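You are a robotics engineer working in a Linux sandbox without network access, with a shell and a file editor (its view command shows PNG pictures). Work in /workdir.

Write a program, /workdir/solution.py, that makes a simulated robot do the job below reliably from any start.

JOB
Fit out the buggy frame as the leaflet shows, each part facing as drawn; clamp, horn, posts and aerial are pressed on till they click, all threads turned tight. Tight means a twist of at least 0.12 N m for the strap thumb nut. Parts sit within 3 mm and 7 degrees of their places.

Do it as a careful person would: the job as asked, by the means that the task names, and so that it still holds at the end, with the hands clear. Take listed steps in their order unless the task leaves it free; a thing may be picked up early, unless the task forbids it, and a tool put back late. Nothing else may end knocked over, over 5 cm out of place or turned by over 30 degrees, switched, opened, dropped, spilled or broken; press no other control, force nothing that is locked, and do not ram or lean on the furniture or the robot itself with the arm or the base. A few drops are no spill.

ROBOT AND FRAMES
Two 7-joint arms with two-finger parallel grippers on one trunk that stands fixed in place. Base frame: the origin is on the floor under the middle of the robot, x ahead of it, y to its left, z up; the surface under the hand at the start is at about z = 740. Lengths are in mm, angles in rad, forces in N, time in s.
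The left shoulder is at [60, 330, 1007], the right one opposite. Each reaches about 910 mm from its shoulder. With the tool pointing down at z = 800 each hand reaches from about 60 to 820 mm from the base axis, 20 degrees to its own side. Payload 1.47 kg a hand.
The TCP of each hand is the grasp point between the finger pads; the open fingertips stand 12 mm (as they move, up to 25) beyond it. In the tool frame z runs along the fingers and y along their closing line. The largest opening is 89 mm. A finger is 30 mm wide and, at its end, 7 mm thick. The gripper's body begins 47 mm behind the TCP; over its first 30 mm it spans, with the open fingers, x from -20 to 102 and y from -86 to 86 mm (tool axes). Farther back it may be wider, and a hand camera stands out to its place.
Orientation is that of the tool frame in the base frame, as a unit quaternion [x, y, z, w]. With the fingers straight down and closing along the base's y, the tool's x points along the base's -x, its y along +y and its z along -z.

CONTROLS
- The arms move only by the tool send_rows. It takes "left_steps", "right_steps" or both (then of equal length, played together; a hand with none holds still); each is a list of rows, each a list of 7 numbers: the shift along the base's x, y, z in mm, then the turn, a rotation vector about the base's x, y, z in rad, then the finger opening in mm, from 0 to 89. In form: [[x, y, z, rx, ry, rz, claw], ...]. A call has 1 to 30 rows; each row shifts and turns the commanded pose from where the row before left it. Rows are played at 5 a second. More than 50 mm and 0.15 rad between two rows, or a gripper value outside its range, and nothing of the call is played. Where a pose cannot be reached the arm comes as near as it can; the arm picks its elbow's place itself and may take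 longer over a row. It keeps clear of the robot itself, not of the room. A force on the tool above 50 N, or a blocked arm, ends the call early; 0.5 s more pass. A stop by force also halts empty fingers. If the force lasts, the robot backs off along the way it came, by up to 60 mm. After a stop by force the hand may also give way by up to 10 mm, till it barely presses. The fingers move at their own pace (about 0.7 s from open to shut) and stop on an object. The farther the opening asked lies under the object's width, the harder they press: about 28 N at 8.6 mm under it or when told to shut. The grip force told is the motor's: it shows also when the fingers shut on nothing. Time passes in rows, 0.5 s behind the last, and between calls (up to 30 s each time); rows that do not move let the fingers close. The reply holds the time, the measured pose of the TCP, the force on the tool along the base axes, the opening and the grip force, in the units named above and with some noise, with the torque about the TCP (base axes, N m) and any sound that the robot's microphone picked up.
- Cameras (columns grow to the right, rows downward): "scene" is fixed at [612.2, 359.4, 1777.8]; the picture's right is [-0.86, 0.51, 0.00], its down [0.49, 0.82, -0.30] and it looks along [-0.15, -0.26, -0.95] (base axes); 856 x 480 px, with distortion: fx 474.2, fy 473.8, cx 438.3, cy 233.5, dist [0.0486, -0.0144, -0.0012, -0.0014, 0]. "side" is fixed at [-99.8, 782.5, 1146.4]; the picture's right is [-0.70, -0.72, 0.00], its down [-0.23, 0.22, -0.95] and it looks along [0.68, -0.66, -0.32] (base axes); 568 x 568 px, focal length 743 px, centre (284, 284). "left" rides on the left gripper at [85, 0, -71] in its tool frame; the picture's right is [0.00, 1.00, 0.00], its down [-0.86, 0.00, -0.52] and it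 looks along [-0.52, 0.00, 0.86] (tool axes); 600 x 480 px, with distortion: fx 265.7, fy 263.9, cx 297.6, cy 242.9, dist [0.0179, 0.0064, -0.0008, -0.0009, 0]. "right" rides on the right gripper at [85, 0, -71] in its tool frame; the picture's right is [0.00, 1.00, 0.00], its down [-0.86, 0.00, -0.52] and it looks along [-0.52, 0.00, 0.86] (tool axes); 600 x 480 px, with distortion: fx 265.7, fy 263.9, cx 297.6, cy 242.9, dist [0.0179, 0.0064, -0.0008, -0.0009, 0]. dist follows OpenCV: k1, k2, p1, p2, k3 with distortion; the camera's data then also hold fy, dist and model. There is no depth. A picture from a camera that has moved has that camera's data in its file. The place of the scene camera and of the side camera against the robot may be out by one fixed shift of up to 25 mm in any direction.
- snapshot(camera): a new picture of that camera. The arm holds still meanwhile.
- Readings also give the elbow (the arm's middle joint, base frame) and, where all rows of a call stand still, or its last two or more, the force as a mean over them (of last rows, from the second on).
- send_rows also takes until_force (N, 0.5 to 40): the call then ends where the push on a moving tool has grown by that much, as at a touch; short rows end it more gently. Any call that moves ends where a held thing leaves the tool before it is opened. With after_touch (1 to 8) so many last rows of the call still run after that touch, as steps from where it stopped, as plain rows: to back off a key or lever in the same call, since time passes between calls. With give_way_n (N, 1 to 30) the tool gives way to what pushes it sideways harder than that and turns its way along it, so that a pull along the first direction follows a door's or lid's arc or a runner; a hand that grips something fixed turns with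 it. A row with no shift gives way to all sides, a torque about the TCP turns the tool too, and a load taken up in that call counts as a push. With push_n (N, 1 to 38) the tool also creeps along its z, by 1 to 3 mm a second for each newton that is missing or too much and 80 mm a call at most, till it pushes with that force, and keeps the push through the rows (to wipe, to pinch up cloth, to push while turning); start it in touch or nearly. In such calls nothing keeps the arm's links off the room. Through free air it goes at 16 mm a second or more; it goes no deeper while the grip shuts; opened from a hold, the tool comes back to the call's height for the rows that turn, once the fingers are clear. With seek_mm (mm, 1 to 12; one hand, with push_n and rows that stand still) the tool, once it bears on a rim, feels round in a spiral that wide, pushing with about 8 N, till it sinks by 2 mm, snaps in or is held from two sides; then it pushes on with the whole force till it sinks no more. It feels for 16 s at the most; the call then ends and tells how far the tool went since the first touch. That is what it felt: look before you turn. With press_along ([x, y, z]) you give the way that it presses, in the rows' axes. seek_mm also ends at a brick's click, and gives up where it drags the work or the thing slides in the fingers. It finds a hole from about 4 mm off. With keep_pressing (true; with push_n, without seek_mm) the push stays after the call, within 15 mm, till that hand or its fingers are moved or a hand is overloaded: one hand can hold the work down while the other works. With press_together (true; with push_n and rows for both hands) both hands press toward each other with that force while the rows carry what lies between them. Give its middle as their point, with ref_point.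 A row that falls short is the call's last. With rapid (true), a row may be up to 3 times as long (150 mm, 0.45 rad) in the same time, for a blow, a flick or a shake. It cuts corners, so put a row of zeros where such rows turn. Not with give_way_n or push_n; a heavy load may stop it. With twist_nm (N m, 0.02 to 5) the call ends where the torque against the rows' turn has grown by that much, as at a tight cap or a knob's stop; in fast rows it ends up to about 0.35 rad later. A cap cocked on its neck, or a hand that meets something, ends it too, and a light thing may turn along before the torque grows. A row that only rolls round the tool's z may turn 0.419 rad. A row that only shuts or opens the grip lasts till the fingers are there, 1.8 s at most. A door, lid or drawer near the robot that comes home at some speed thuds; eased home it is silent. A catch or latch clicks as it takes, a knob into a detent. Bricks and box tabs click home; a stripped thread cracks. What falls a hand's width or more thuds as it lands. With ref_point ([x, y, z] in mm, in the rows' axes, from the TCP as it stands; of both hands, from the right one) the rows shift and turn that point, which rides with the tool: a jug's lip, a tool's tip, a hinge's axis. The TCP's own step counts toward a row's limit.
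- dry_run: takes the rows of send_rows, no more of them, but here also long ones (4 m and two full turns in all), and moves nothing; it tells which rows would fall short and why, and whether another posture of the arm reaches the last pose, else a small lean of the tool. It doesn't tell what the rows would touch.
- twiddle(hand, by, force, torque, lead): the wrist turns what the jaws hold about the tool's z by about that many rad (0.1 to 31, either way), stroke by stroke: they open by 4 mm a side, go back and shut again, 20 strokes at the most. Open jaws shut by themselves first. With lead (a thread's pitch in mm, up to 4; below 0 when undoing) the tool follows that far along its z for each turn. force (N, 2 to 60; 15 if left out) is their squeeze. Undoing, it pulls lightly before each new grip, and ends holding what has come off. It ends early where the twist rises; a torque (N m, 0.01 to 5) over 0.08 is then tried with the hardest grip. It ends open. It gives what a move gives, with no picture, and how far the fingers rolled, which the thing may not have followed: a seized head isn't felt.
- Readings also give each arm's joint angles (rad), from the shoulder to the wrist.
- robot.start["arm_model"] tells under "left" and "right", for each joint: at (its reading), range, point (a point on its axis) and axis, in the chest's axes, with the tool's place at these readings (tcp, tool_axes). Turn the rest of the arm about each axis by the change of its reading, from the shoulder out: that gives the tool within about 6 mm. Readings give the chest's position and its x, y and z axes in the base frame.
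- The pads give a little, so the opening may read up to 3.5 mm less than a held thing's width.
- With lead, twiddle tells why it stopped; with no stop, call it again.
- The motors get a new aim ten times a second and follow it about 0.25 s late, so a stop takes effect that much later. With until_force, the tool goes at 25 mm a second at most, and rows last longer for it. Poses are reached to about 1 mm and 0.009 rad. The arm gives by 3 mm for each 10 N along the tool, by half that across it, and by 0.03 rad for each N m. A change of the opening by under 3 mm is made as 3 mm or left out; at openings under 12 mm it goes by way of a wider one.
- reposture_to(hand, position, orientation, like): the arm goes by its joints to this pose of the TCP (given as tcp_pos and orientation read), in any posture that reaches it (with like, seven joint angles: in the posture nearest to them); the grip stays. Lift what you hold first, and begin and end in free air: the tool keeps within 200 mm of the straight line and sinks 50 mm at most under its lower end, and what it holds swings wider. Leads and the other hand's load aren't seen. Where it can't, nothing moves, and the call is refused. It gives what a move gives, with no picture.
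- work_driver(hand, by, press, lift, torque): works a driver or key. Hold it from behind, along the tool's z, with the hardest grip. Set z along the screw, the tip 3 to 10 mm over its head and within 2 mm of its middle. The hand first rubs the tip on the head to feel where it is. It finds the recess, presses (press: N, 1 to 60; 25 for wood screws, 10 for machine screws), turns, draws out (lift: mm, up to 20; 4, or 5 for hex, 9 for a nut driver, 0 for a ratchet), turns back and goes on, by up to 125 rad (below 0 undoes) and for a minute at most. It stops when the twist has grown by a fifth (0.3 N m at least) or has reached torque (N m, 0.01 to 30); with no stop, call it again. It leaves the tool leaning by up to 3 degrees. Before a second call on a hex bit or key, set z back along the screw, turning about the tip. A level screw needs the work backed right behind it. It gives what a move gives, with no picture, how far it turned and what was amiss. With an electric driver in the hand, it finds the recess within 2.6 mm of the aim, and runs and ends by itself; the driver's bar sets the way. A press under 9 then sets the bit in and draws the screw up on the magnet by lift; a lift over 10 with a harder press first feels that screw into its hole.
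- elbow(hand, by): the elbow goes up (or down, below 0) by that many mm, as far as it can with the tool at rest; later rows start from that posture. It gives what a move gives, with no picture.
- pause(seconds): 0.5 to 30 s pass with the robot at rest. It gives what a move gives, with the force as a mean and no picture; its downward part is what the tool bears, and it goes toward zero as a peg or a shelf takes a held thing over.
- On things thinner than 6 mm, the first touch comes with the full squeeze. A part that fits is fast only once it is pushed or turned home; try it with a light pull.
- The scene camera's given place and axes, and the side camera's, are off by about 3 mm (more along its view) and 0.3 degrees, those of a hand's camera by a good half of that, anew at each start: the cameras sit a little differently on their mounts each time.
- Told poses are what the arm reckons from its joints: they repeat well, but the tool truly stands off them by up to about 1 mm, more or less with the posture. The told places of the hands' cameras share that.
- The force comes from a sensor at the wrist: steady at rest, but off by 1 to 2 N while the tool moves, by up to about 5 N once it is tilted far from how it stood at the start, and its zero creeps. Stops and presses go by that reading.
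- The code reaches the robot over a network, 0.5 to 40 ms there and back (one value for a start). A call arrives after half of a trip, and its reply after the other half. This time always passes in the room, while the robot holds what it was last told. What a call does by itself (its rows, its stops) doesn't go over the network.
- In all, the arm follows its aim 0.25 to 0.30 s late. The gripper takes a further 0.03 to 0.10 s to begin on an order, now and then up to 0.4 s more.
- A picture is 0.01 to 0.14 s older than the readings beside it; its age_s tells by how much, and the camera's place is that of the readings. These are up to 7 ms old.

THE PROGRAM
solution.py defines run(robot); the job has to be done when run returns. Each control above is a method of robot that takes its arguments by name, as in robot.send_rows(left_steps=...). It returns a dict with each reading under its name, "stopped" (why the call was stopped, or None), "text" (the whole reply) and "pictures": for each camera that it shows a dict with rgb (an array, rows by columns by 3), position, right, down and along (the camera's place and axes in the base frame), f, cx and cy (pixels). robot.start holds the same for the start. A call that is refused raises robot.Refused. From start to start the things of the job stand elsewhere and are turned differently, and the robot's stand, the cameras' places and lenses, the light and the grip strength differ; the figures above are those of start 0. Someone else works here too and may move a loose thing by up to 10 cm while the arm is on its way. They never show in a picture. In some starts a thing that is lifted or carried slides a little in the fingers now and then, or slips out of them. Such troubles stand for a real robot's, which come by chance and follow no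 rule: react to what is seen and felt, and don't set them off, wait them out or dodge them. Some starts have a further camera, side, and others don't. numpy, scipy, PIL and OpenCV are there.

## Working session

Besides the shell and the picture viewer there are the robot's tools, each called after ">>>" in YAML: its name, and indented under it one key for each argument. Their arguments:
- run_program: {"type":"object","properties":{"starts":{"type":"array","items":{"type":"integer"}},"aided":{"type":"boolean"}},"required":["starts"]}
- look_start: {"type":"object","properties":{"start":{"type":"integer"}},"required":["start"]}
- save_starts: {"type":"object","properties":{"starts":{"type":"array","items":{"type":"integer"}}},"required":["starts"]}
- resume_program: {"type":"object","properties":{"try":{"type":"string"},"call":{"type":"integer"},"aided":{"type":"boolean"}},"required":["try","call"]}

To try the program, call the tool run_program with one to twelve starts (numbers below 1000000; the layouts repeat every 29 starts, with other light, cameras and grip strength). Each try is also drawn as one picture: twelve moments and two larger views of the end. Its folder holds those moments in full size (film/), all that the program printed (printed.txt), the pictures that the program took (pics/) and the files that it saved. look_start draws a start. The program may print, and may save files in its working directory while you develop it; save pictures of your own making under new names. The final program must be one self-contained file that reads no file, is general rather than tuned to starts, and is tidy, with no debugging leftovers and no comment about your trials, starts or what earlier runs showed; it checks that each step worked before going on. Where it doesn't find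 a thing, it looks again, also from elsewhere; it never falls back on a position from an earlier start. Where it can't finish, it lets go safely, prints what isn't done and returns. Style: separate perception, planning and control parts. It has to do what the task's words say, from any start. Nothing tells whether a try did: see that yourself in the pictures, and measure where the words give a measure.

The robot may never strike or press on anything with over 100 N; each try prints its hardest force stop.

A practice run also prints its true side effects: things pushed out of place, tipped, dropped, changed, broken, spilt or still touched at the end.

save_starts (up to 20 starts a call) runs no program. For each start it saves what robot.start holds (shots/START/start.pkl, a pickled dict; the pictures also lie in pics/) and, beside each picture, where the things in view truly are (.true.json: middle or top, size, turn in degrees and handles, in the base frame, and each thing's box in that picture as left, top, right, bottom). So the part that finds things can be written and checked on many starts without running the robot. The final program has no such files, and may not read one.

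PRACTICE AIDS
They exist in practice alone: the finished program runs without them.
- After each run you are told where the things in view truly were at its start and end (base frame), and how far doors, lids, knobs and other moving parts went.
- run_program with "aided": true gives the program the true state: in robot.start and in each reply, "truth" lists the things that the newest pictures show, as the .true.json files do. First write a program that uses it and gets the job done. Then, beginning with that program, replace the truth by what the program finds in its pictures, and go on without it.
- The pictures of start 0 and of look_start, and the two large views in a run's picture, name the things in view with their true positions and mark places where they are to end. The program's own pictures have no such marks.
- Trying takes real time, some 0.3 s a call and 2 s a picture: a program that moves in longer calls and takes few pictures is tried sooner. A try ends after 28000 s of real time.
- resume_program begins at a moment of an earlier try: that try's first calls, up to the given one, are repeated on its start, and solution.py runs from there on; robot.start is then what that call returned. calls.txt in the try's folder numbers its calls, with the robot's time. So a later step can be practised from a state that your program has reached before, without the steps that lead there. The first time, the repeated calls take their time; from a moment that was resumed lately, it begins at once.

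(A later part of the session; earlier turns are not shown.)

```bash
cd /workdir; ls; wc -l dev/src/*; cat dev/build.sh; cat dev/lg.sh
```

```text
dev
out
pics
runs
shots
solution.py
start0
   214 dev/src/a_geometry.py
   248 dev/src/b_models.py
   280 dev/src/c_vision.py
   386 dev/src/d_search.py
   416 dev/src/e_planning.py
   533 dev/src/f_control.py
  2077 total
# build.sh            -> final program (lines marked "# DEV" are left out)
# build.sh dev [RESUME [ONLY]] -> with the hook
cd /workdir
if [ -z "$1" ]; then cat dev/src/*.py | grep -v '# DEV$' > solution.py
else cat dev/src/*.py > solution.py
  R=None; [ -n "$2" ] && [ "$2" != "-" ] && R="'/workdir/runs/$2.pkl'"
  printf '\n\nRESUME=%s\nONLY=%s\n' "$R" "${3:-None}" >> solution.py; cat dev/hook.py >> solution.py; [ -n "$EXTRA" ] && cat dev/$EXTRA >> solution.py
fi
python3 -c "import ast;ast.parse(open('/workdir/solution.py').read())"; wc -l solution.py
# lg.sh RUN from to : the log between two steps, short
f=$(ls -d /workdir/runs/*start$1 | tail -1)/log.txt
awk -v a="<<state$2 " -v b="<<state$3 " 'index($0,a){p=1} p{print} index($0,b){exit}' $f | grep -v '^ease\|^$' | sed -E 's/ \/ stopped in row.*as was asked.*//; s/slid [^;]*; //; s/ \| [^;]*;/;/g; s/\/0 / /' | cut -c1-${W:-200}
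```

```bash
cd /workdir; cat dev/src/f_control.py
```

```text
# ======================================================================================
# Control
# ======================================================================================

TABLE = 740.0
TIGHT = 0.18   # N m, the twist that the thumb nuts are turned to
PITCH = 1.0    # mm, of their thread
PRESS = 39     # N, the push that a clicking part gets


class Mishap(Exception):
    """A move or a check went wrong; the step can be tried anew."""


class Hand:
    """One arm with its gripper and camera."""

    def __init__(self, robot, side):
        self.robot, self.side = robot, side
        self.out = 1 if side == "left" else -1
        self.arm, self.camera = Arm(robot.start, side), Camera()
        self.thing = self.hold = self.width = None  # what it holds, its pose in the tool's axes, its width
        self.square = False                         # whether that grip is good for seating the thing
        self.parked = self.clicked = False
        self.claw = 89.0
        self.read(robot.start)

    def read(self, reply):
        self.reply = reply
        orientation = Rotation.from_quat(reply[self.side + "_orientation"])
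        self.tool = pose(reply[self.side + "_tcp_pos"], orientation.as_matrix())
        self.angles = np.array(reply[self.side + "_joint angles"])
        self.opening = reply[self.side + "_opening"]
        self.load = reply[self.side + "_contact_force"][2]
        self.clicked |= any(sound in str(reply.get("heard")) for sound in ("snap", "click"))
        if self.thing:
            self.thing.place = self.tool @ self.hold

    def order(self, control, **arguments):
        """Uses one of the robot's controls; tells why it stopped early, if it did."""
        try:
            self.read(getattr(self.robot, control)(**arguments))
        except self.robot.Refused as refusal:
            raise Mishap(f"the robot refused: {refusal}") from refusal
        return self.reply["stopped"]

    @property
    def bereft(self):
        """Whether the thing that it should hold has left the fingers."""
        return self.thing is not None and self.opening < self.width - min(6, self.width / 2)

    def play(self, tools, claw=None, **options):
        """Goes through poses of the tool, one for each row; tells why it stopped early, if it did."""
        self.claw = self.claw if claw is None else float(np.clip(claw, 0, 89))
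        self.parked = False
        rows = [[*(b[:3, 3] - a[:3, 3]), *rotvec_of(b[:3, :3] @ a[:3, :3].T), self.claw]
                for a, b in zip([self.tool] + tools, tools)]
        for first in range(0, len(rows), 30):
            stopped = self.order("send_rows", **{self.side + "_steps": rows[first:first + 30]}, **options)
            if self.bereft:
                raise Mishap(f"the {self.thing.name} slipped out of the fingers")
            if stopped:
                return stopped
        return None

    def follow(self, tools, claw=None):
        """Goes through poses in free air and comes to rest at the last one."""
        stopped = self.play(tools + tools[-1:], claw)
        if stopped:
            raise Mishap(f"the {self.side} hand was {stopped}")
        if np.linalg.norm(self.tool[:3, 3] - tools[-1][:3, 3]) > 6 or angle_between(self.tool, tools[-1]) > 0.06:
            raise Mishap(f"the {self.side} hand fell short")

    def go(self, goal, claw=None, step=30):
        self.follow(between(self.tool, goal, step=step) or [goal], claw)

    def feel(self, goal, force, step):
        """Goes to a pose till it touches; tells whether it did."""
        return bool(self.play(between(self.tool, goal, step=step) or [goal], until_force=force))

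    def ease(self, unloaded):
        """Rises till the tool hardly presses any more."""
        for _ in range(5):
            if self.load > unloaded + 2.5:
                note("ease", self.load, unloaded, self.tool[:3, 3])  # DEV
                self.play([shifted(self.tool, 0.45 * (self.load - unloaded) * Z)] * 2)

    def seek(self):
        """Feels round for a hole that the held thing stands over."""
        unloaded = self.load
        self.play([self.tool] * 4, push_n=10, seek_mm=4, press_along=[0, 0, -1])
        self.order("pause", seconds=0.5)
        self.ease(unloaded)

    def press(self):
        """Presses straight down, from a touch, unless a click was heard already; tells whether one was."""
        unloaded = self.load
        for _ in range(2):
            if not self.clicked:
                self.feel(shifted(self.tool, -45 * Z), PRESS, 1.5)
                note("press", self.reply[self.side + "_contact_force"], brief(self.reply))  # DEV
                self.ease(unloaded)
        return self.clicked

    def grip(self, claw):
        self.play([self.tool] * 2, claw)

    def look(self):
        picture = self.robot.snapshot(camera=self.side)["pictures"][self.side]
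        return View(picture, self.camera, self.tool, self.opening)

    def raise_elbow(self):
        if abs(self.angles[2]) > 0.5:
            self.order("elbow", hand=self.side, by=150)


class Lookout:
    """Takes the hands about, and keeps the scene up to date with their cameras."""

    # Where the left hand looks from at first: place, yaw and lean. The right one mirrors it.
    SURVEY = [((340, 130, 980), 0, 0), ((340, 390, 980), 0.6, 0), ((540, 300, 1000), 1.57, 0),
              ((540, 50, 1000), 1.57, 0), ((590, 130, 1040), 3.14, 0.42), ((590, 400, 1040), 3.14, 0.42)]

    def __init__(self, robot):
        self.robot = robot
        self.hands = {side: Hand(robot, side) for side in ("left", "right")}
        self.scene = None

    @property
    def holder(self):
        return next((hand for hand in self.hands.values() if hand.thing), None)

    def travel(self, hand, goal, claw=None):
        for other in self.hands.values():
            if other is not hand:
                self.park(other)
        self.move(hand, goal, claw)

    def move(self, hand, goal, claw=None):
        hand.raise_elbow()
        if self.scene is None:
            winding = hand.arm.winding(hand.tool, hand.angles, goal, hand.arm.solve(goal[None])[0][0])
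            tools = between(hand.tool, goal, winding)
        else:
            load = few_points(hand.thing.kind.shape, hand.hold, 150) if hand.thing else None
            opening = hand.opening if claw is None else max(claw, hand.opening)
            tools = way(hand.arm, hand.tool, hand.angles, goal, opening, load, Terrain(self.scene, hand.thing))
        hand.follow(tools or [goal], claw)

    def park(self, hand):
        if not hand.parked:
            yaw = hand.out * np.clip(hand.out * lean_and_yaw(hand.tool)[1], 0.5, 3.0)
            self.move(hand, tool_pose((330, 490 * hand.out, 1000), yaw))
            hand.parked = True

    def survey(self):
        """Looks the table over with both hands, and finds the things on it."""
        views = []
        for hand in self.hands.values():
            own = []
            for (x, y, z), yaw, lean in self.SURVEY:
                self.travel(hand, tool_pose((x, y * hand.out, z), yaw * hand.out, -lean * Y), 89)
                own.append(hand.look())
            hand.camera.calibrate(own)
            views += own
        self.scene = Scene(views, TABLE)
        self.scene.take_stock(views)
        if not self.scene.named("frame"):
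            raise Mishap("the frame is not found")

    def look_at(self, point, distance, earlier=()):
        """A view of a point, if a hand can get one; a hand that holds something keeps the turn."""
        hands = [self.holder] if self.holder else self.hands.values()
        for farther in (0, 60):
            hand, tool = vantage(hands, Terrain(self.scene, hands[0].thing if self.holder else None), point,
                                 distance + farther, [view.eye for view in earlier])
            if hand:
                self.travel(hand, tool, None if hand.thing else 89)
                return [hand.look()]
        return []

    def hunt(self, name):
        """Looks for a thing round where it went missing, and then all over the table."""
        scene = self.scene
        lost = [np.r_[place[:2], scene.level] for place in scene.lost.get(name, [])]
        false_leads = [a for a in lost if sum(np.linalg.norm(a - b) < 15 for b in lost) > 2]
        middle = np.r_[scene.named("frame")[0].middle[:2], scene.level]
        points = [middle + (x, y, 0) for x in (-220, -30, 160) for y in (-350, -120, 110, 340)]
        points.sort(key=lambda point: np.linalg.norm(point - (lost or [middle])[-1]))
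        views = []
        for point in 2 * lost[-1:] + points:
            views = views[-1:] + self.look_at(point, 250, views[-1:])
            if views:
                scene.review(views[-1], point)
                region = ROUGH.around(point, 220) * ROUGH.grown(scene.top, 24) * (scene.unknown < scene.level + 60)
                for place in false_leads:
                    region *= 1 - ROUGH.around(place, 25)
                if found := scene.find([name], views[-1:], region, 0.5, usual=False):
                    note("hunted", name, found[0].middle.round(), round(found[0].score, 2))  # DEV
                    return self.study(found[0])
        raise Mishap(f"the {name} is not found")

    def study(self, thing):
        """Fits a thing that may lean to two close views."""
        views = self.look_at(thing.middle, 170)
        views += self.look_at(thing.middle, 170, views)
        before = thing.place  # DEV
        if views and not self.scene.refit(thing, views):
            self.lose(thing, views)
        note_fit("studied", Fit(thing.place, thing.score), before, thing.middle); note(true_places(self, thing))  # DEV

    def lose(self, thing, views):
        """Gives up a thing's place, and looks for it in the views round there."""
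        self.scene.forget(thing)
        self.scene.find([thing.name], views, ROUGH.around(thing.middle, 130), 0.6)
        raise Mishap(f"the {thing.name} is not where it was")

    def check_frame(self, view, near, play):
        """Brings the frame's pose up to date from a close view; tells whether that shows it."""
        frame = self.scene.named("frame")[0]
        fit = fit_pose(frame.kind.shape, frame.place, [view], play * np.array([1, 1, 0.2, 0.001, 0.001, 0.006]),
                       [view.gripper + self.scene.bodies(frame)], pivot=carry(inverse(frame.place), near),
                       reach=int(3 + 4 * play))
        note_fit("frame", fit, frame.place, near)  # DEV
        if fit.share > 0.3:
            self.scene.move_frame(fit.place)
        return fit.share > 0.3

    def find_frame(self):
        """Looks for the frame from high above."""
        frame = self.scene.named("frame")[0]
        found = search("frame", frame.kind.rests, self.look_at(frame.middle, 300), ROUGH.around(frame.middle, 170),
                       np.full(ROUGH.size, self.scene.level), [], 4)
        if found and found[0].score > 0.3:
            note_fit("found frame", Fit(found[0].place, found[0].score), frame.place, frame.middle)  # DEV
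            self.scene.move_frame(found[0].place)

    def check_hold(self, hand, view):
        """Measures how the held thing lies in the fingers; its depth is kept unless it clearly slid."""
        thing, pads = hand.thing, (fingertip(hand.opening) - 6) * Z
        others, pivot = [view.gripper + self.scene.bodies(thing)], carry(inverse(hand.hold), pads)
        firm, slid = (fit_pose(thing.kind.shape, thing.place, [view], freedom, others, hand.tool[:3, :3], pivot, reach)
                      for freedom, reach in (((1.5, 0.6, 0.15, 0.012, 0.05, 0.015), 10),
                                             ((4, 0.6, 4, 0.02, 0.2, 0.02), 24)))
        [note_fit(n, Fit(inverse(hand.tool) @ f.place, f.share, f.count), hand.hold, pads) for n, f in (("firm", firm), ("slid", slid))]  # DEV
        fit = slid if slid.share > firm.share + 0.15 else firm
        if fit.share > 0.4:
            hand.hold, thing.place = inverse(hand.tool) @ fit.place, fit.place
        note(true_places(self, thing))  # DEV
        if fit.share > 0.4 and fit is slid:
            raise Mishap(f"the {thing.name} slid in the fingers")


class Handler(Lookout):
    """Picks things up and puts them down."""

    def __init__(self, robot):
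        super().__init__(robot)
        self.shunned = []  # poses of the tool that went wrong with the present part

    def plan(self, thing, step):
        """The next leg for a thing, lying or held."""
        for square in (True, False)[bool(self.holder and not self.holder.square):]:
            if leg := Planner(self.hands, self.scene, thing, step, self.shunned, square).plan():
                return leg
        if not self.holder:
            self.scene.forget(thing)
        raise Mishap(f"there is no way to take the {thing.name} to its seat")

    def approach(self, thing, step):
        """Brings a hand over the thing and measures where that lies; gives the leg to go with it."""
        if self.scene.unsettled(thing):
            self.study(thing)
        leg = self.plan(thing, step)
        for _ in range(4):
            hand, before = self.hands[leg.side], thing.place
            over, terrain = leg.source @ leg.grip @ pose(-60 * Z), Terrain(self.scene, thing)
            claws = np.minimum(leg.width + np.array([34, 24, PLAY, 6]), 89)
            self.travel(hand, over, next((c for c in claws if terrain.gaps(over[None], c) > 4), claws[-1]))
            view = hand.look()
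            self.scene.review(view, thing.middle, thing)
            if not self.scene.refit(thing, [view]):
                self.lose(thing, [view])
            note_fit("lying", Fit(thing.place, thing.score), before, thing.middle); note(true_places(self, thing))  # DEV
            leg.source = thing.place @ inverse(before) @ leg.source
            if (np.linalg.norm(thing.place[:3, 3] - before[:3, 3]) < 12 and angle_between(thing.place, before) < 0.2
                    and Terrain(self.scene, thing).room(leg.source @ leg.grip, leg.width)):
                return leg
            leg = self.plan(thing, step)
        raise Mishap(f"no grip on the {thing.name} holds good")

    def pick(self, thing, leg):
        """Grips a thing, lifts it and measures how it is held."""
        hand, goal = self.hands[leg.side], leg.source @ leg.grip
        note(f"== {thing.name}: {leg.side} w{leg.width:.1f} last {leg.last} square {leg.square} cost {leg.cost:.1f} t={hand.reply['clock']}", [round(np.degrees(np.arccos(np.clip(-(p @ leg.grip)[2, 2], -1, 1)))) for p in (leg.source, leg.target)], end=" ")  # DEV
        wide = leg.width + Terrain(self.scene, thing).room(goal, leg.width)
        hand.go(goal @ pose(-45 * Z), wide)
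        touched = hand.feel(goal, 4, 4)
        if np.linalg.norm(hand.tool[:3, 3] - goal[:3, 3]) < 3:
            if touched:
                hand.go(shifted(hand.tool, 0.8 * Z))
            hand.grip(0)
            note("grip", hand.opening, touched)  # DEV
            least = leg.width - min(4, leg.width / 2) if leg.square else 2
            if least < hand.opening < leg.width + 2.5:
                off = carry(inverse(hand.tool), goal[:3, 3]) * (1, 0, 1)
                hand.thing, hand.hold = thing, pose(off) @ inverse(leg.grip)
                hand.width, hand.square = leg.width if leg.square else hand.opening + 1, leg.square
                hand.follow(between(hand.tool, shifted(hand.tool, 16 * Z), step=6) + [shifted(hand.tool, 45 * Z)])
                return self.check_hold(hand, hand.look())
            hand.grip(wide)
        note("missed by", (hand.tool[:3, 3] - goal[:3, 3]).round(1))  # DEV
        self.shunned.append(goal)
        self.scene.forget(thing)
        hand.go(hand.tool @ pose(-60 * Z))
        raise Mishap(f"the fingers missed the {thing.name}")

    def let_go(self, hand):
        """Opens a little till the thing is at rest, then as far as there is room, and backs off."""
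        room = Terrain(self.scene, hand.thing).room(hand.tool, hand.width)
        hand.thing = None
        hand.play([hand.tool] * 6, hand.width + 3)
        if room > RELEASE:
            hand.grip(hand.width + room)
        hand.follow([hand.tool @ pose(-back * Z) for back in (5, 15, 35, 60)])

    def put(self, hand, target):
        """Sets the held thing down on the table."""
        self.travel(hand, shifted(target, 30 * Z) @ inverse(hand.hold))
        view = hand.look()
        self.scene.review(view, hand.thing.middle, hand.thing)
        self.check_hold(hand, view)
        goal = target @ inverse(hand.hold)
        hand.go(shifted(goal, 8 * Z))
        touched = hand.feel(shifted(goal, -2 * Z), 3, 1)
        note("put", touched, (hand.tool[:3, 3] - goal[:3, 3]).round(1))  # DEV
        self.let_go(hand)

    def put_aside(self, hand, target):
        """Sets the held thing down on the table, and looks how it came to rest."""
        thing = hand.thing
        self.put(hand, target)
        self.scene.forget(thing)
        views = self.look_at(thing.middle, 170)
        views += self.look_at(thing.middle, 170, views)
        for found in self.scene.find([thing.name], views, ROUGH.around(thing.middle, 50), 0.55, usual=False):
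            self.scene.refit(found, views)
            self.scene.lost[thing.name].pop()
            note("rests", round(found.score, 2), found.place[2, :3].round(2), true_places(self, found))  # DEV


class Job(Handler):
    """Fits the parts one after the other."""

    def aim(self, hand, step, variant, play):
        """Measures the frame and the held thing in one view; gives the tool's pose that seats the thing."""
        view = hand.look()
        if not self.check_frame(view, self.scene.seat(step)[:3, 3], play) and play > 1:
            self.find_frame()
            raise Mishap("the frame is not where it was")
        self.check_hold(hand, view)
        return self.scene.seat(step) @ variant @ inverse(hand.hold)

    def align(self, hand, step, variant):
        """Brings the held thing right over its seat; gives the tool's pose that seats it."""
        self.travel(hand, shifted(self.scene.seat(step) @ variant, (step.entry + 25) * Z) @ inverse(hand.hold))
        goal = self.aim(hand, step, variant, 3)
        for _ in range(3):
            hand.go(shifted(goal, (step.entry + 4) * Z))
            goal = self.aim(hand, step, variant, 0.5)
            if np.linalg.norm(hand.tool[:2, 3] - goal[:2, 3]) < 0.8 and angle_between(hand.tool, goal) < 0.02:
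                break
        hand.go(shifted(goal, (step.entry + 3) * Z))
        return goal

    def lower(self, hand, step, variant):
        """Lowers the held thing into its seat; gives the height that it then still has to go down."""
        most = {None: 3, "click": 0.65 * step.entry, "thread": step.entry + 2}[step.fastening]
        for _ in range(2):
            goal = self.align(hand, step, variant)
            hand.feel(shifted(goal, -8 * Z), 4, 1.5)
            note("down", (hand.tool[:3, 3] - goal[:3, 3]).round(1), hand.reply[hand.side + "_contact_force"])  # DEV
            if hand.tool[2, 3] - goal[2, 3] > most and step.fastening != "thread":
                hand.seek()
                note("sought", (hand.tool[:3, 3] - goal[:3, 3]).round(1))  # DEV
                if step.name == "motor":  # it is round, so that its pocket does not centre it
                    across = self.scene.seat(step)[:3, 1]
                    hand.feel(shifted(hand.tool, across * (across @ (goal - hand.tool)[:3, 3]) + 0.3 * Z), 4, 1.5)
            if hand.tool[2, 3] - goal[2, 3] <= most or hand.clicked:
                return hand.tool[2, 3] - goal[2, 3]
            hand.go(shifted(hand.tool, (step.entry + 10) * Z), step=6)
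        hand.square = False
        self.shunned.append(goal)
        raise Mishap(f"the {step.name} does not go into its seat")

    def tighten(self, hand, step):
        """Turns the nut in the fingers down its stud till it is tight."""
        nut, rolled = hand.thing, 0.0
        hand.thing = None
        for _ in range(4):
            stopped = hand.order("twiddle", hand=hand.side, by=31, force=15, torque=TIGHT, lead=PITCH)
            note("twiddled", (hand.tool[:3, 3] - self.scene.seat(step)[:3, 3]).round(1), brief(hand.reply))  # DEV
            rolled += hand.reply["fingers rolled"]
            hand.claw = hand.width + 8
            if stopped:
                break
            self.check_frame(hand.look(), nut.middle, 2)
            nut.place = self.scene.seat(step)
            hand.feel(tool_pose(nut.place[:3, 3] + (fingertip(hand.width) + 2.5) * Z,
                                lean_and_yaw(hand.tool)[1]), 4, 1.5)
        hand.thing = nut
        self.let_go(hand)
        return bool(stopped) and "torque" in stopped

    def press_crown(self, hand, step):
        """Presses a part home with the tips of the shut fingers; tells whether it clicked."""
        tool = tool_pose(carry(self.scene.seat(step), step.crown) + fingertip(0) * Z, lean_and_yaw(hand.tool)[1])
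        self.travel(hand, shifted(tool, 40 * Z), 0)
        hand.go(shifted(tool, (step.entry + 4) * Z))
        hand.feel(shifted(tool, -3 * Z), 3, 1.5)
        note("on crown", (hand.tool[:3, 3] - tool[:3, 3]).round(1))  # DEV
        clicked = hand.press()
        note("pressed", clicked, (hand.tool[:3, 3] - tool[:3, 3]).round(1))  # DEV
        hand.go(shifted(hand.tool, 45 * Z))
        hand.grip(60)
        return clicked

    def confirm(self, hand, thing, step, height=0.0):
        """Measures a thing that was let go on its seat, so high over it; tells whether it sits right."""
        views = [hand.look()]
        self.check_frame(views[0], thing.middle, 3)
        seat = shifted(self.scene.seat(step), height * Z)
        for least in (0.5, 0.0):
            thing.place = seat
            seen = self.scene.refit(thing, views)
            off, angle = thing.misfit(seat)
            note_fit("seated", Fit(thing.place, thing.score * seen), seat, thing.middle); note(true_places(self, thing))  # DEV
            if seen and thing.score > least and off < 2.2 and angle < 0.09:
                return True
            if least:
                views += self.look_at(thing.middle, 170, views)
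        if not seen:
            self.lose(thing, views)
        return False

    def seat(self, hand, target, step):
        """Sets the held thing into its seat and makes it fast."""
        thing, hand.clicked = hand.thing, False
        height = self.lower(hand, step, inverse(self.scene.seat(step)) @ target)
        if step.fastening == "thread":
            done = self.tighten(hand, step)
        elif step.fastening == "click" and not step.crown:
            done = hand.press()
            self.let_go(hand)
        else:
            self.let_go(hand)
            done = hand.clicked or self.confirm(hand, thing, step, height * bool(step.crown))
            done = done and (not step.crown or self.press_crown(hand, step))
        if not done:
            raise Mishap(f"the {thing.name} is not home")
        if step.fastening:
            thing.place = self.scene.seat(step)
        thing.seated = True
        if step.fastening:
            self.check_frame(hand.look(), thing.middle, 3)
            note(true_places(self, thing))  # DEV

    def advance(self, step):
        """Takes a step's part one leg on its way."""
        if self.holder:
            leg = self.plan(self.holder.thing, step)
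        else:
            if all(thing.seated for thing in self.scene.named(step.name)):
                self.hunt(step.name)
            thing = min((thing for thing in self.scene.named(step.name) if not thing.seated),
                        key=lambda thing: np.linalg.norm(thing.middle - self.scene.seat(step)[:3, 3]))
            leg = self.approach(thing, step)
            self.pick(thing, leg)
        if leg.last:
            self.seat(self.holder, leg.target, step)
        else:
            self.put_aside(self.holder, leg.target)

    def is_done(self, step):
        return any(thing.seated and thing.misfit(self.scene.seat(step))[0] < 10
                   for thing in self.scene.named(step.name))

    def fit(self, step):
        """Takes a step's part to its seat, anew after each mishap."""
        self.shunned = []
        for _ in range(12):
            try:
                self.advance(step)
            except Mishap as mishap:
                print(f"{step.name}: {mishap}")
                if hand := self.holder:
                    hand.order("pause", seconds=0.5)
                    if hand.bereft:
                        self.scene.forget(hand.thing)
                        hand.thing = None
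            if self.is_done(step):
                return
        raise Mishap(f"the {step.name} could not be fitted")

    def withdraw(self, step):
        """Puts down what is still held, and takes both hands clear."""
        for _ in range(3):
            try:
                if hand := self.holder:
                    leg = Planner(self.hands, self.scene, hand.thing, step, square=False).plan()
                    if leg and not hand.bereft:
                        self.put(hand, leg.target)
                    hand.thing = None
                for hand in self.hands.values():
                    self.park(hand)
                return
            except Mishap as mishap:
                print(f"withdrawing: {mishap}")


def run(robot):
    job, left = Job(robot), list(STEPS)
    try:
        job.survey()
        while left:
            job.fit(left[0])
            left.pop(0)
    except Mishap as mishap:
        print(f"Giving up: {mishap}.")
    job.withdraw(left[0] if left else None)
    print(f"Not done: {', '.join(step.name for step in left)}." if left else "All parts are fitted.")
```

```bash
cd /workdir; cat dev/src/a_geometry.py dev/src/b_models.py
```

```text
"""Fits out the buggy frame as its leaflet shows.

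The file has five parts: geometry, the models of the things, perception (finding things in
the hand cameras' pictures), planning (grips, postures and ways) and control (the job itself).
Lengths are in mm, angles in rad; a pose is a 4 x 4 matrix.
"""
import copy
import functools
import itertools
from dataclasses import dataclass, field

import cv2
import numpy as np
from scipy.spatial.transform import Rotation

# ======================================================================================
# Geometry
# ======================================================================================

X, Y, Z = np.eye(3)


def unit(v):
    v = np.asarray(v, float)
    return v / np.maximum(np.linalg.norm(v, axis=-1, keepdims=True), 1e-12)


def turn(rotvec):
    return Rotation.from_rotvec(rotvec).as_matrix()


def rotvec_of(matrix):
    return Rotation.from_matrix(matrix).as_rotvec()


def pose(position=(0, 0, 0), axes=None):
    result = np.eye(4)
    result[:3, 3] = position
    if axes is not None:
        result[:3, :3] = axes
    return result


def flat_pose(x, y, z, yaw=0.0):
    return pose((x, y, z), turn(Z * yaw))


def inverse(p):
    return np.linalg.inv(p)


def carry(p, points):
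    """The points, given in the axes of pose p, in the axes that p is given in."""
    return np.asarray(points, float) @ p[:3, :3].T + p[:3, 3]


def shifted(p, by):
    return pose(p[:3, 3] + by, p[:3, :3])


def turned(p, rotvec, about):
    rotation = turn(rotvec)
    return pose(about + rotation @ (p[:3, 3] - about), rotation @ p[:3, :3])


def yaw_of(p):
    return np.arctan2(p[1, 0] - p[0, 1], p[0, 0] + p[1, 1])


def angle_between(a, b):
    """The angle of the turn that takes pose a to pose b."""
    return np.arccos(np.clip((np.trace(a[:3, :3].T @ b[:3, :3]) - 1) / 2, -1, 1))


def wrapped(angle, period=2 * np.pi):
    return (angle + period / 2) % period - period / 2


@dataclass
class Solid:
    """A convex solid between two like outlines; its edges are looked for if it is sharp."""
    colour: str
    bottom: np.ndarray
    top: np.ndarray
    sharp: bool = True


def slab(colour, outline, low, high, axis=2, sharp=True):
    rings = [np.insert(np.array(outline, float), axis, level, axis=1) for level in (low, high)]
    return Solid(colour, *rings, sharp=sharp)


def box(colour, x0, x1, y0, y1, z0, z1, sharp=True):
    return slab(colour, [(x0, y0), (x1, y0), (x1, y1), (x0, y1)], z0, z1, sharp=sharp)


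def rod(colour, start, end, radius, end_radius=None, sides=20, sharp=True):
    along = unit(np.subtract(end, start))
    first = unit(np.cross(Y if abs(along[1]) < 0.9 else X, along))
    angles = np.arange(sides) * 2 * np.pi / sides
    ring = np.outer(np.cos(angles), first) + np.outer(np.sin(angles), np.cross(along, first))
    ring *= 2 / (1 + np.cos(np.pi / sides))
    return Solid(colour, start + ring * radius, end + ring * (end_radius or radius), sharp)


def peg(colour, x, y, low, high, radius, end_radius=None, sides=20, sharp=True):
    return rod(colour, (x, y, low), (x, y, high), radius, end_radius, sides, sharp)


def mirrored(half):
    """An outline from its half on one side of the first axis."""
    return list(half) + [(a, -b) for a, b in reversed(half) if b]


class Shape:
    """A rigid set of convex solids, with points spread along its edges and over its faces."""

    def __init__(self, solids, spacing=2.0, rounding=0.0):
        self.solids, self.rounding = solids, rounding  # the radius that the edges of its thicker solids have
        self.corners = np.vstack([np.vstack([s.bottom, s.top]) for s in solids])
        self.middle = (self.corners.min(0) + self.corners.max(0)) / 2
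        self.radius = np.linalg.norm(self.corners - self.middle, axis=1).max()
        self.planes = [self._planes(s) for s in solids]
        rings = [np.vstack([s.bottom, s.top]) for s in solids]
        self.lows = np.array([r.min(0) for r in rings])
        self.highs = np.array([r.max(0) for r in rings])
        self.colours = np.array([COLOUR_NAMES.index(s.colour) for s in solids])
        self._spread_edges(spacing)
        self._spread_skin(1.5 * spacing)
        self.grain = np.clip(np.sqrt(len(self.skin)) * spacing / 35, 0.7, 6)

    @staticmethod
    def _planes(solid):
        """Outward normals and offsets: the sides first, then the bottom and the top."""
        bottom, top = solid.bottom, solid.top
        sides = np.cross(np.roll(bottom, -1, 0) - bottom, top - bottom)
        cap = np.cross(bottom - bottom[0], np.roll(bottom, -1, 0) - bottom[0]).sum(0)
        normals = unit(np.vstack([sides, cap, cap]))
        anchors = np.vstack([bottom, bottom[0], top[0]])
        inside = (bottom.mean(0) + top.mean(0)) / 2
        normals *= np.sign(((anchors - inside) * normals).sum(1))[:, None]
        return normals, (anchors * normals).sum(1)

    def _spread_edges(self, spacing):
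        rows = [np.zeros((0, 13))]
        for index, (solid, (normals, _)) in enumerate(zip(self.solids, self.planes)):
            count = len(solid.bottom) if solid.sharp else 0
            for i in range(count):
                j = (i + 1) % count
                for a, b, other in ((solid.bottom[i], solid.bottom[j], count),
                                    (solid.top[i], solid.top[j], count + 1),
                                    (solid.bottom[i], solid.top[i], (i - 1) % count)):
                    length = np.linalg.norm(b - a)
                    if length > 0.5:
                        n = max(1, int(length / spacing))
                        points = a + np.outer((np.arange(n) + 0.5) / n, b - a)
                        rest = np.r_[(b - a) / length, normals[i], normals[other], index]
                        rows.append(np.hstack([points, np.tile(rest, (n, 1))]))
        rows = np.vstack(rows)
        self.edge_points, self.edge_runs = rows[:, 0:3], rows[:, 3:6]
        self.edge_faces = rows[:, 6:9], rows[:, 9:12]
        self.edge_solids = rows[:, 12].astype(int)

    def _spread_skin(self, spacing):
        points, normals, colours = [], [], []
        for solid, (faces, _), colour in zip(self.solids, self.planes, self.colours):
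            count = len(solid.bottom)
            patches = [(solid.bottom[i - 1], solid.bottom[i], solid.top[i - 1], solid.top[i],
                        faces[(i - 1) % count]) for i in range(count)]
            for ring, face in ((solid.bottom, faces[-2]), (solid.top, faces[-1])):
                patches += [(ring[i], ring[i + 1], ring[-i - 1], ring[-i - 2], face)
                            for i in range((count - 1) // 2)]
            for a, b, c, d, face in patches:
                n = int(max(np.linalg.norm(b - a), np.linalg.norm(d - c)) / spacing) + 1
                m = int(max(np.linalg.norm(c - a), np.linalg.norm(d - b)) / spacing) + 1
                u, v = [g.reshape(-1, 1) for g in np.meshgrid((np.arange(n) + 0.5) / n,
                                                              (np.arange(m) + 0.5) / m)]
                points.append((a + u * (b - a)) * (1 - v) + (c + u * (d - c)) * v)
                normals.append(np.tile(face, (n * m, 1)))
                colours.append(np.full(n * m, colour))
        points, normals, colours = np.vstack(points), np.vstack(normals), np.hstack(colours)
        cells = np.hstack([np.floor(points / spacing), np.round(normals), colours[:, None]])
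        keep = np.unique(cells, axis=0, return_index=True)[1]
        keep = keep[self.distance(points[keep] + 0.03 * normals[keep], 0.1) > 0]
        self.skin, self.skin_normals, self.skin_colours = points[keep], normals[keep], colours[keep]

    def distance(self, points, within):
        """How far each point lies outside the shape (a little less at corners), up to within."""
        result = np.full(len(points), float(within))
        if len(points):
            near = np.all((self.lows - within < points.max(0)) & (self.highs + within > points.min(0)), 1)
            for index in np.flatnonzero(near):
                normals, offsets = self.planes[index]
                result = np.minimum(result, (points @ normals.T - offsets).max(1))
        return result

    def cast(self, origin, rays):
        """For each ray from origin the distance to the first solid met, and that solid."""
        depth, which = np.full(len(rays), np.inf), np.full(len(rays), -1)
        to = (self.lows + self.highs) / 2 - origin
        reach = ((self.highs - self.lows) ** 2).sum(1) / 4
        near = (to ** 2).sum(1) - np.maximum(rays @ to.T, 0) ** 2 < reach
        for index in np.flatnonzero(near.any(0)):
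            some = np.flatnonzero(near[:, index])
            normals, offsets = self.planes[index]
            slope = rays[some] @ normals.T
            at = (offsets - normals @ origin) / np.where(np.abs(slope) < 1e-9, 1e-9, slope)
            enter = np.where(slope <= -1e-9, at, -np.inf).max(1)
            leave = np.where(slope > -1e-9, at, np.inf).min(1)
            first = (enter < leave) & (enter > 0) & (enter < depth[some])
            depth[some[first]], which[some[first]] = enter[first], index
        return depth, which


# ======================================================================================
# Models of the things
# ======================================================================================

# Each colour as it looks in even light, and how much darker and brighter it may be lit.
PALETTE = {
    "table": ((170, 150, 115), 0.5, 1.4), "black": ((58, 57, 55), 0.3, 1.7),
    "plate": ((130, 135, 137), 0.55, 1.2), "steel": ((175, 175, 172), 0.4, 1.5),
    "white": ((185, 182, 173), 0.6, 1.4), "red": ((175, 45, 42), 0.4, 1.5),
    "green": ((52, 112, 58), 0.45, 1.6), "orange": ((190, 102, 42), 0.5, 1.4),
    "purple": ((105, 68, 145), 0.35, 1.5), "yellow": ((185, 150, 42), 0.45, 1.4),
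    "blue": ((42, 92, 160), 0.4, 1.5), "lime": ((160, 170, 45), 0.5, 1.4),
    "brass": ((165, 120, 50), 0.5, 1.4), "board": ((140, 105, 70), 0.55, 1.2),
    "hole": ((20, 20, 20), 0.0, 3.0), "finger": ((35, 34, 32), 0.3, 1.7),
}
GREYS = ("black", "plate", "steel", "white")
VIVID = ("red", "green", "orange", "purple", "blue")
COLOUR_NAMES = list(PALETTE)
COLOURS = np.array([colour for colour, _, _ in PALETTE.values()], float)
# Colour steps are weighed so that a change of hue counts for more than a shadow.
_SHADE = unit(COLOURS[0])
CONTRAST = 2.0 * np.eye(3) - 1.3 * np.outer(_SHADE, _SHADE)


def block(colour, x, y, length, width, low, high, sharp=True):
    return box(colour, x - length / 2, x + length / 2, y - width / 2, y + width / 2, low, high, sharp)


def walls(colour, x, y, length, width, low, high, thick=2.5):
    """Four walls round a pocket of the given inner size."""
    return [wall for side in (0.5, -0.5) for wall in (
        block(colour, x, y + side * (width + thick), length + 2 * thick, thick, low, high),
        block(colour, x + side * (length + thick), y, thick, width, low, high))]


def chamfered(a, b, cut):
    return mirrored([(a, b - cut), (a - cut, b), (cut - a, b), (-a, b - cut)])


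def hole(x, y, level, radius):
    return peg("hole", x, y, level - 0.1, level + 0.1, radius, sides=12)


def frame_solids():
    """The buggy frame: x points to its front, z is the height over the table."""
    solids = [slab("plate", mirrored([(106.6, 18), (95.6, 56), (71.6, 73), (-91, 73), (-111, 58)]), 0, 3.3),
              box("plate", -150, 165, -20, 20, 0, 3.3, sharp=False),
              slab("black", mirrored([(200, 40), (176, 44), (160, 20.3)]), 0, 3.3),
              rod("blue", (-107, 0, 8.8), (107, 0, 8.8), 2.2),
              block("blue", -107.8, 37.6, 3.6, 36.8, 3.3, 40.2),
              block("green", -12, 36, 29.6, 27.6, 3.3, 3.6),
              block("orange", 30, 36, 21.8, 25.6, 3.3, 3.6),
              block("purple", 73, 36, 35.8, 15.4, 3.3, 3.6),
              peg("black", 58, 63, 3.3, 11.6, 6.4), peg("black", 58, 63, 11.6, 18.2, 2.1)]
    for x, y, length, width, top in ((-66, 38, 51.5, 37.5, 11.6), (-12, 36, 35.5, 33.5, 9.8),
                                     (30, 36, 27.5, 31.5, 9.8), (73, 36, 41.5, 21.5, 9.8),
                                     (0, -38, 133.5, 47.5, 10.9), (-66, 12, 17.3, 9, 10.3),
                                     (-66, 64, 17.3, 9, 10.3)):
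        solids += walls("black", x, y, length, width, 3.3, top)
    for end in (1, -1):
        axle = 128.5 * end
        solids += [peg("black", 78 * end, -38, 3.3, 27.2, 4.35), peg("steel", 78 * end, -38, 27.2, 39.2, 2.5),
                   peg("steel", 186, 28 * end, 3.3, 35, 2.5), block("black", axle, 0, 44, 38.2, 3.3, 29.1)]
        solids += walls("black", axle, 0, 6.5, 31.5, 29.1, 37.9)
        for side in (1, -1):
            solids += [peg("steel", axle + k * 15.1, side * 12.1, 29.1, 31.3, 2.3, sides=12) for k in (1, -1)]
            solids += [slab("black", [(axle + dx, side * y) for dx, y in ((-23, 20), (23, 20), (9, 82), (-9, 82))],
                            4, 28, sharp=False),
                       rod("blue", (axle, side * 82, 16), (axle, side * 97, 16), 6, sharp=False)]
    return solids


def stay_solids(colour, height):
    wing = [(16, 11.5), (42, height - 11.4), (42, height - 2.6), (39.4, height)]
    return [block(colour, 0, 0, 5, 30, 0, 11.5),
            slab(colour, wing + [(-y, z) for y, z in reversed(wing)], -2.5, 2.5, axis=0)]


LEAFLET_HEIGHT, LEAFLET_SLOPE = 300, 1.9


def leaflet_shape(right, left):
    """A leaflet on its stand: it leans back along x from its lower edge."""
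    top = LEAFLET_HEIGHT / LEAFLET_SLOPE
    return Shape([slab("white", [(0, 0), (top, 0), (top, LEAFLET_HEIGHT)], right, left, axis=1, sharp=False)], 40)


@dataclass
class Kind:
    """A sort of thing: how it looks, how it may lie, and where it can be pinched.

    rests are the directions that may point down, the usual one first. It looks the same in so
    many turns about its z (ROUND for any). A pinch is a point, a closing line and a width.
    """
    solids: list
    key: str
    rests: list
    turns: int = 1
    pinches: list = ()
    spacing: float = 1.5
    usual: int = 1
    stands: list = ()
    rounding: float = 0.0

    def shape(self):
        return Shape(self.solids, self.spacing, self.rounding)

    def variants(self, place):
        return [place @ flat_pose(0, 0, 0, 2 * np.pi * k / self.turns) for k in range(self.turns)]

    def resting(self, down, x, y, level, yaw):
        """Its pose with that direction down and its middle over x, y."""
        axes = turn(Z * yaw) @ Rotation.align_vectors([-Z], [down])[0].as_matrix()
        middle = axes @ self.shape.middle
        return pose((x - middle[0], y - middle[1], level - (self.shape.corners @ axes[2]).min()), axes)


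ROUND = 24
KINDS = {
    "frame": Kind(frame_solids(), "plate", [-Z], spacing=2.0),
    "rack": Kind([block("board", 0, 0, 108, 220, 0, 8)], "board", [-Z], 2, spacing=2.0),
    "cradle": Kind([block("board", 0, 0, 82, 62, 0, 8)], "board", [-Z], 2, spacing=2.0),
    "servo": Kind([block("purple", 0, 0, 40, 20, 0, 25.6), block("black", 0, 0, 40, 20, 25.6, 35),
                   peg("black", 10, 0, 35, 37.7, 6.4), peg("brass", 10, 0, 37.7, 40.7, 2.5, sides=12),
                   peg("brass", 10, 0, 40.7, 43.3, 2.5, 1, sides=12)],
                  "purple", [-Z, Y, -Y, X, -X], 1, [((0, 0, 22), Y, 20), ((0, 0, 22), X, 40)]),
    "receiver": Kind([block("orange", 0, 0, 26, 30, 0, 18)]
                     + [block("black", x, y, 2.9, 6.9, 18, 18.1)
                        for x in (-7.5, -2.5, 2.5, 7.5) for y in (9.5, -9.5)],
                     "orange", [-Z, Y, X, Z], 2, [((0, 0, 15.5), Y, 30), ((0, 0, 15.5), X, 26)], rounding=1.3),
    "controller": Kind([block("green", 0, 0, 34, 32, 0, 16.5)]
                       + [block("steel", 0, 4.06 * k, 28, 1.5, 16.5, 23) for k in range(-3, 4)],
                       "green", [-Z, Y, X, Z], 2, [((0, 0, 15.5), Y, 32), ((0, 0, 15.5), X, 34)], rounding=0.4),
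    "motor": Kind([peg("steel", 0, 0, -24.5, 16, 18, sides=32), peg("red", 0, 0, 16, 24.5, 18, sides=32),
                   peg("brass", 0, 0, -37.5, -30.5, 5.5, sides=12)],
                  "steel", [-X, Z], ROUND, [((0, 0, 0), Y, 36)], rounding=0.9),
    "pack": Kind([block("yellow", 0, 0, 119.4, 46, 0, 23), block("black", 0, 0, 99.6, 29.8, 23, 23.1)]
                 + [block("black", x, 0, 6.3, 46, 0, 23) for x in (62.85, -62.85)],
                 "yellow", [-Z, Y, Z], 2, [((0, 0, 17), Y, 46), ((0, 0, 11.5), Z, 23)], rounding=0.8),
    "horn": Kind([peg("red", 0, 0, 0, 12.3, 6.8, sides=24), box("red", -3, 3, -24.6, -5, 7.7, 11.9),
                  peg("steel", 0, 0, 12.3, 13.8, 2.2, sides=10), peg("steel", 0, -20.8, 11.9, 16.5, 1.9, sides=8),
                  hole(0, 0, 0, 3.3)],
                 "red", [(1, -0.156, 0), (-1, -0.156, 0), -Z, (0, -0.4, -0.917), (0, -0.16, 1)], 1,
                 [((0, 0, 10), X, 13.6), ((-1.3, -8.8, 9.8), (0.154, 0.988, 0), 31.6),
                  ((1.3, -8.8, 9.8), (-0.154, 0.988, 0), 31.6), ((0, 0, 6.9), Z, 13.8)], spacing=1.0, usual=3,
                 stands=[(-Z, 0, 0), (-Z, 7, 9), ((0.4, 0, -0.92), 0, 2), ((-0.4, 0, -0.92), 0, 2)]),
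    "clamp": Kind([block("yellow", 0, 0, 15.6, 59.6, 37.6, 45.7)]
                  + [block("yellow", 0, y, 15.6, 7.6, 0.3, 37.6) for y in (26, -26)],
                  "yellow", [X, -Z, Z, Y], 2, [((0, 0, 34), Y, 59.6), ((0, 0, 41), X, 15.6), ((0, 0, 41.6), Z, 8.1)]),
    "buffer": Kind([slab("black", mirrored([(22.8, 8), (19, 25.6), (8.9, 44.9), (-7.1, 61.8), (-18, 61.8)]), 0, 17.8),
                    hole(0, 28, 17.8, 3.5), hole(0, -28, 17.8, 3.5)],
                   "black", [-Z, -X], 1, [((2.4, 0, 10), X, 40.8), ((2.4, 0, 8.9), Z, 17.8)]),
    "strap": Kind([slab("white", chamfered(88, 9, 4), 0, 5.2), block("white", 0, 0, 51, 7.2, 5.2, 17.5),
                   hole(78, 0, 5.2, 3), hole(-78, 0, 5.2, 3)],
                  "white", [-Z, (0, 1, 0.44), Z], 2, [((0, 0, 14.5), Y, 7.2), ((0, 0, 14.5), X, 51)]),
    "brace": Kind([slab("white", chamfered(12, 45, 5), 0, 4.2), block("white", 0, 0, 7, 26.8, 4.2, 15.5),
                   hole(0, 28, 4.2, 3.5), hole(0, -28, 4.2, 3.5)],
                  "white", [-Z, (1, 0, 0.75), Z], 2, [((0, 0, 13.4), X, 7), ((0, 0, 13.4), Y, 26.8)]),
    "nut": Kind([peg("red", 0, 0, 3, 11.5, 10.9, sides=28), peg("red", 0, 0, 0, 3, 7), hole(0, 0, 11.5, 2.8),
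                 hole(0, 0, 0, 2.8)], "red", [-Z, Z, X], ROUND, [((0, 0, 7.5), Y, 21.8)], spacing=1.0),
    "tall stay": Kind(stay_solids("blue", 52), "blue", [-Z, X], 2, [((0, 0, 40), X, 5)]),
    "short stay": Kind(stay_solids("red", 38), "red", [-Z, X], 2, [((0, 0, 27), X, 5)]),
    "post": Kind([peg("black", 0, 0, 0, 16.6, 6.9), peg("black", 0, 0, 16.6, 20, 6.9, 3.45),
                  peg("black", 0, 0, 20, 55.3, 3.45, sides=16), peg("black", 0, 0, 55.3, 59.5, 3.45, 2, sides=16)],
                 "black", [-Z, (1, 0, 0.09)], ROUND, [((0, 0, 32), Y, 6.9)], spacing=1.0),
    "aerial": Kind([peg("lime", 0, 0, 0, 17, 6.2), peg("lime", 0, 0, 17, 21, 6.2, 1.5),
                    peg("lime", 0, 0, 21, 89.6, 1.5, sides=12), peg("black", 0, 0, 89.6, 96.7, 2.4, sides=12)],
                   "lime", [-Z, (1, 0, 0.048)], ROUND, [((0, 0, 33), Y, 3)], spacing=1.0),
}


SPLINE = (10, 0, 37.7)
RACKED = ("tall stay", "short stay", "post", "aerial")


@dataclass
class Step:
    """A part's seat in the frame's axes, how far it slides in, and how it is made fast.

    A part with a crown is pressed on that point by the shut fingers, any other one on its shoulder.
    """
    name: str
    seat: np.ndarray
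    entry: float
    fastening: str = None
    crown: tuple = None


STEPS = [
    Step("servo", pose((73, 36, 3.3)), 6.5),
    Step("receiver", pose((30, 36, 3.3)), 6.5),
    Step("controller", pose((-12, 36, 3.3)), 6.5),
    Step("motor", pose((-66, 38, 21.3), np.array([Z, -Y, X]).T), 8.3),
    Step("pack", pose((0, -38, 3.3)), 7.6),
    Step("horn", pose((83, 36, 41)), 5.8, "click", (0, 3, 13.8)),
    Step("clamp", pose((-66, 38, 3.3)), 7.0, "click", (0, 0, 45.7)),
    Step("buffer", pose((186, 0, 3.3)), 31.7),
    Step("strap", pose((0, -38, 27.2)), 12.0),
    Step("brace", pose((186, 0, 21.1)), 13.9),
    Step("nut", pose((78, -38, 32.4)), 6.8, "thread"),
    Step("nut", pose((-78, -38, 32.4)), 6.8, "thread"),
    Step("tall stay", pose((-128.5, 0, 29.1)), 8.8),
    Step("short stay", pose((128.5, 0, 29.1)), 8.8),
    Step("post", pose((186, 28, 25.3)), 9.7, "click"),
    Step("post", pose((186, -28, 25.3)), 9.7, "click"),
    Step("aerial", pose((58, 63, 11.6)), 6.6, "click"),
]


def finger_outline(half_width, tip, cut):
    return [(-half_width, -38), (half_width, -38), (half_width, tip - cut), (half_width - cut, tip),
            (cut - half_width, tip), (-half_width, tip - cut)]


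# A finger has its origin at the tip of its pad's face; a knuckle swings about the x axis.
FINGER = Shape([slab("finger", finger_outline(14.4, -1.8, 1.7), -0.1, 1.9, axis=1),
                slab("finger", finger_outline(15.9, -0.7, 2.4), 1.9, 6.7, axis=1),
                box("finger", -7.9, 7.9, 6.7, 13.6, -45, -9.1)], 1.5)
LINK = Shape([slab("finger", [(4, -39), (15, -39), (44, -70), (40, -80), (20, -66), (4, -50)], -8, 8, axis=0,
                   sharp=False)], 4.0)
KNUCKLE = Shape([box("finger", -15, 15, 0, 62, -7, 7, sharp=False)], 4.0)
PALM = Shape([Solid("white", *[np.array([(x, 50, z), (x, -50, z), (-x, -50, z), (-x, 50, z)], float)
                               for x, z in ((24, -48), (38, -100))], sharp=False)], 4.0)
CASING = Shape([box("white", -40, 40, -48, 48, -185, -100, sharp=False),
                box("black", -56, -30, -17, 17, -121, -83, sharp=False),
                slab("black", [(102, -61), (70, -78), (30, -130), (36, -150), (118, -88)], -19, 19, axis=1,
                     sharp=False)], 5.0)


def fingertip(opening):
    """How far the fingertips stand beyond the TCP."""
    return np.sqrt(55 ** 2 - (opening / 2 - 8.95) ** 2) - 29.6


def gripper_bodies(tool, opening):
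    """The two fingers, then the rest of the gripper that its own camera sees."""
    sides = [tool, tool @ flat_pose(0, 0, 0, np.pi)]
    tips = [side @ pose((0, opening / 2, fingertip(opening))) for side in sides]
    swing = pose((0, 20, -74.5), turn(X * np.arccos((opening / 2 - 8.95) / 55)))
    return ([(FINGER, tip) for tip in tips] + [(LINK, tip) for tip in tips]
            + [(KNUCKLE, side @ swing) for side in sides] + [(PALM, tool)])


def merged(bodies):
    """One shape from several bodies (shape, pose)."""
    return Shape([Solid(s.colour, carry(place, s.bottom), carry(place, s.top), s.sharp)
                  for shape, place in bodies for s in shape.solids], 1.5)
```

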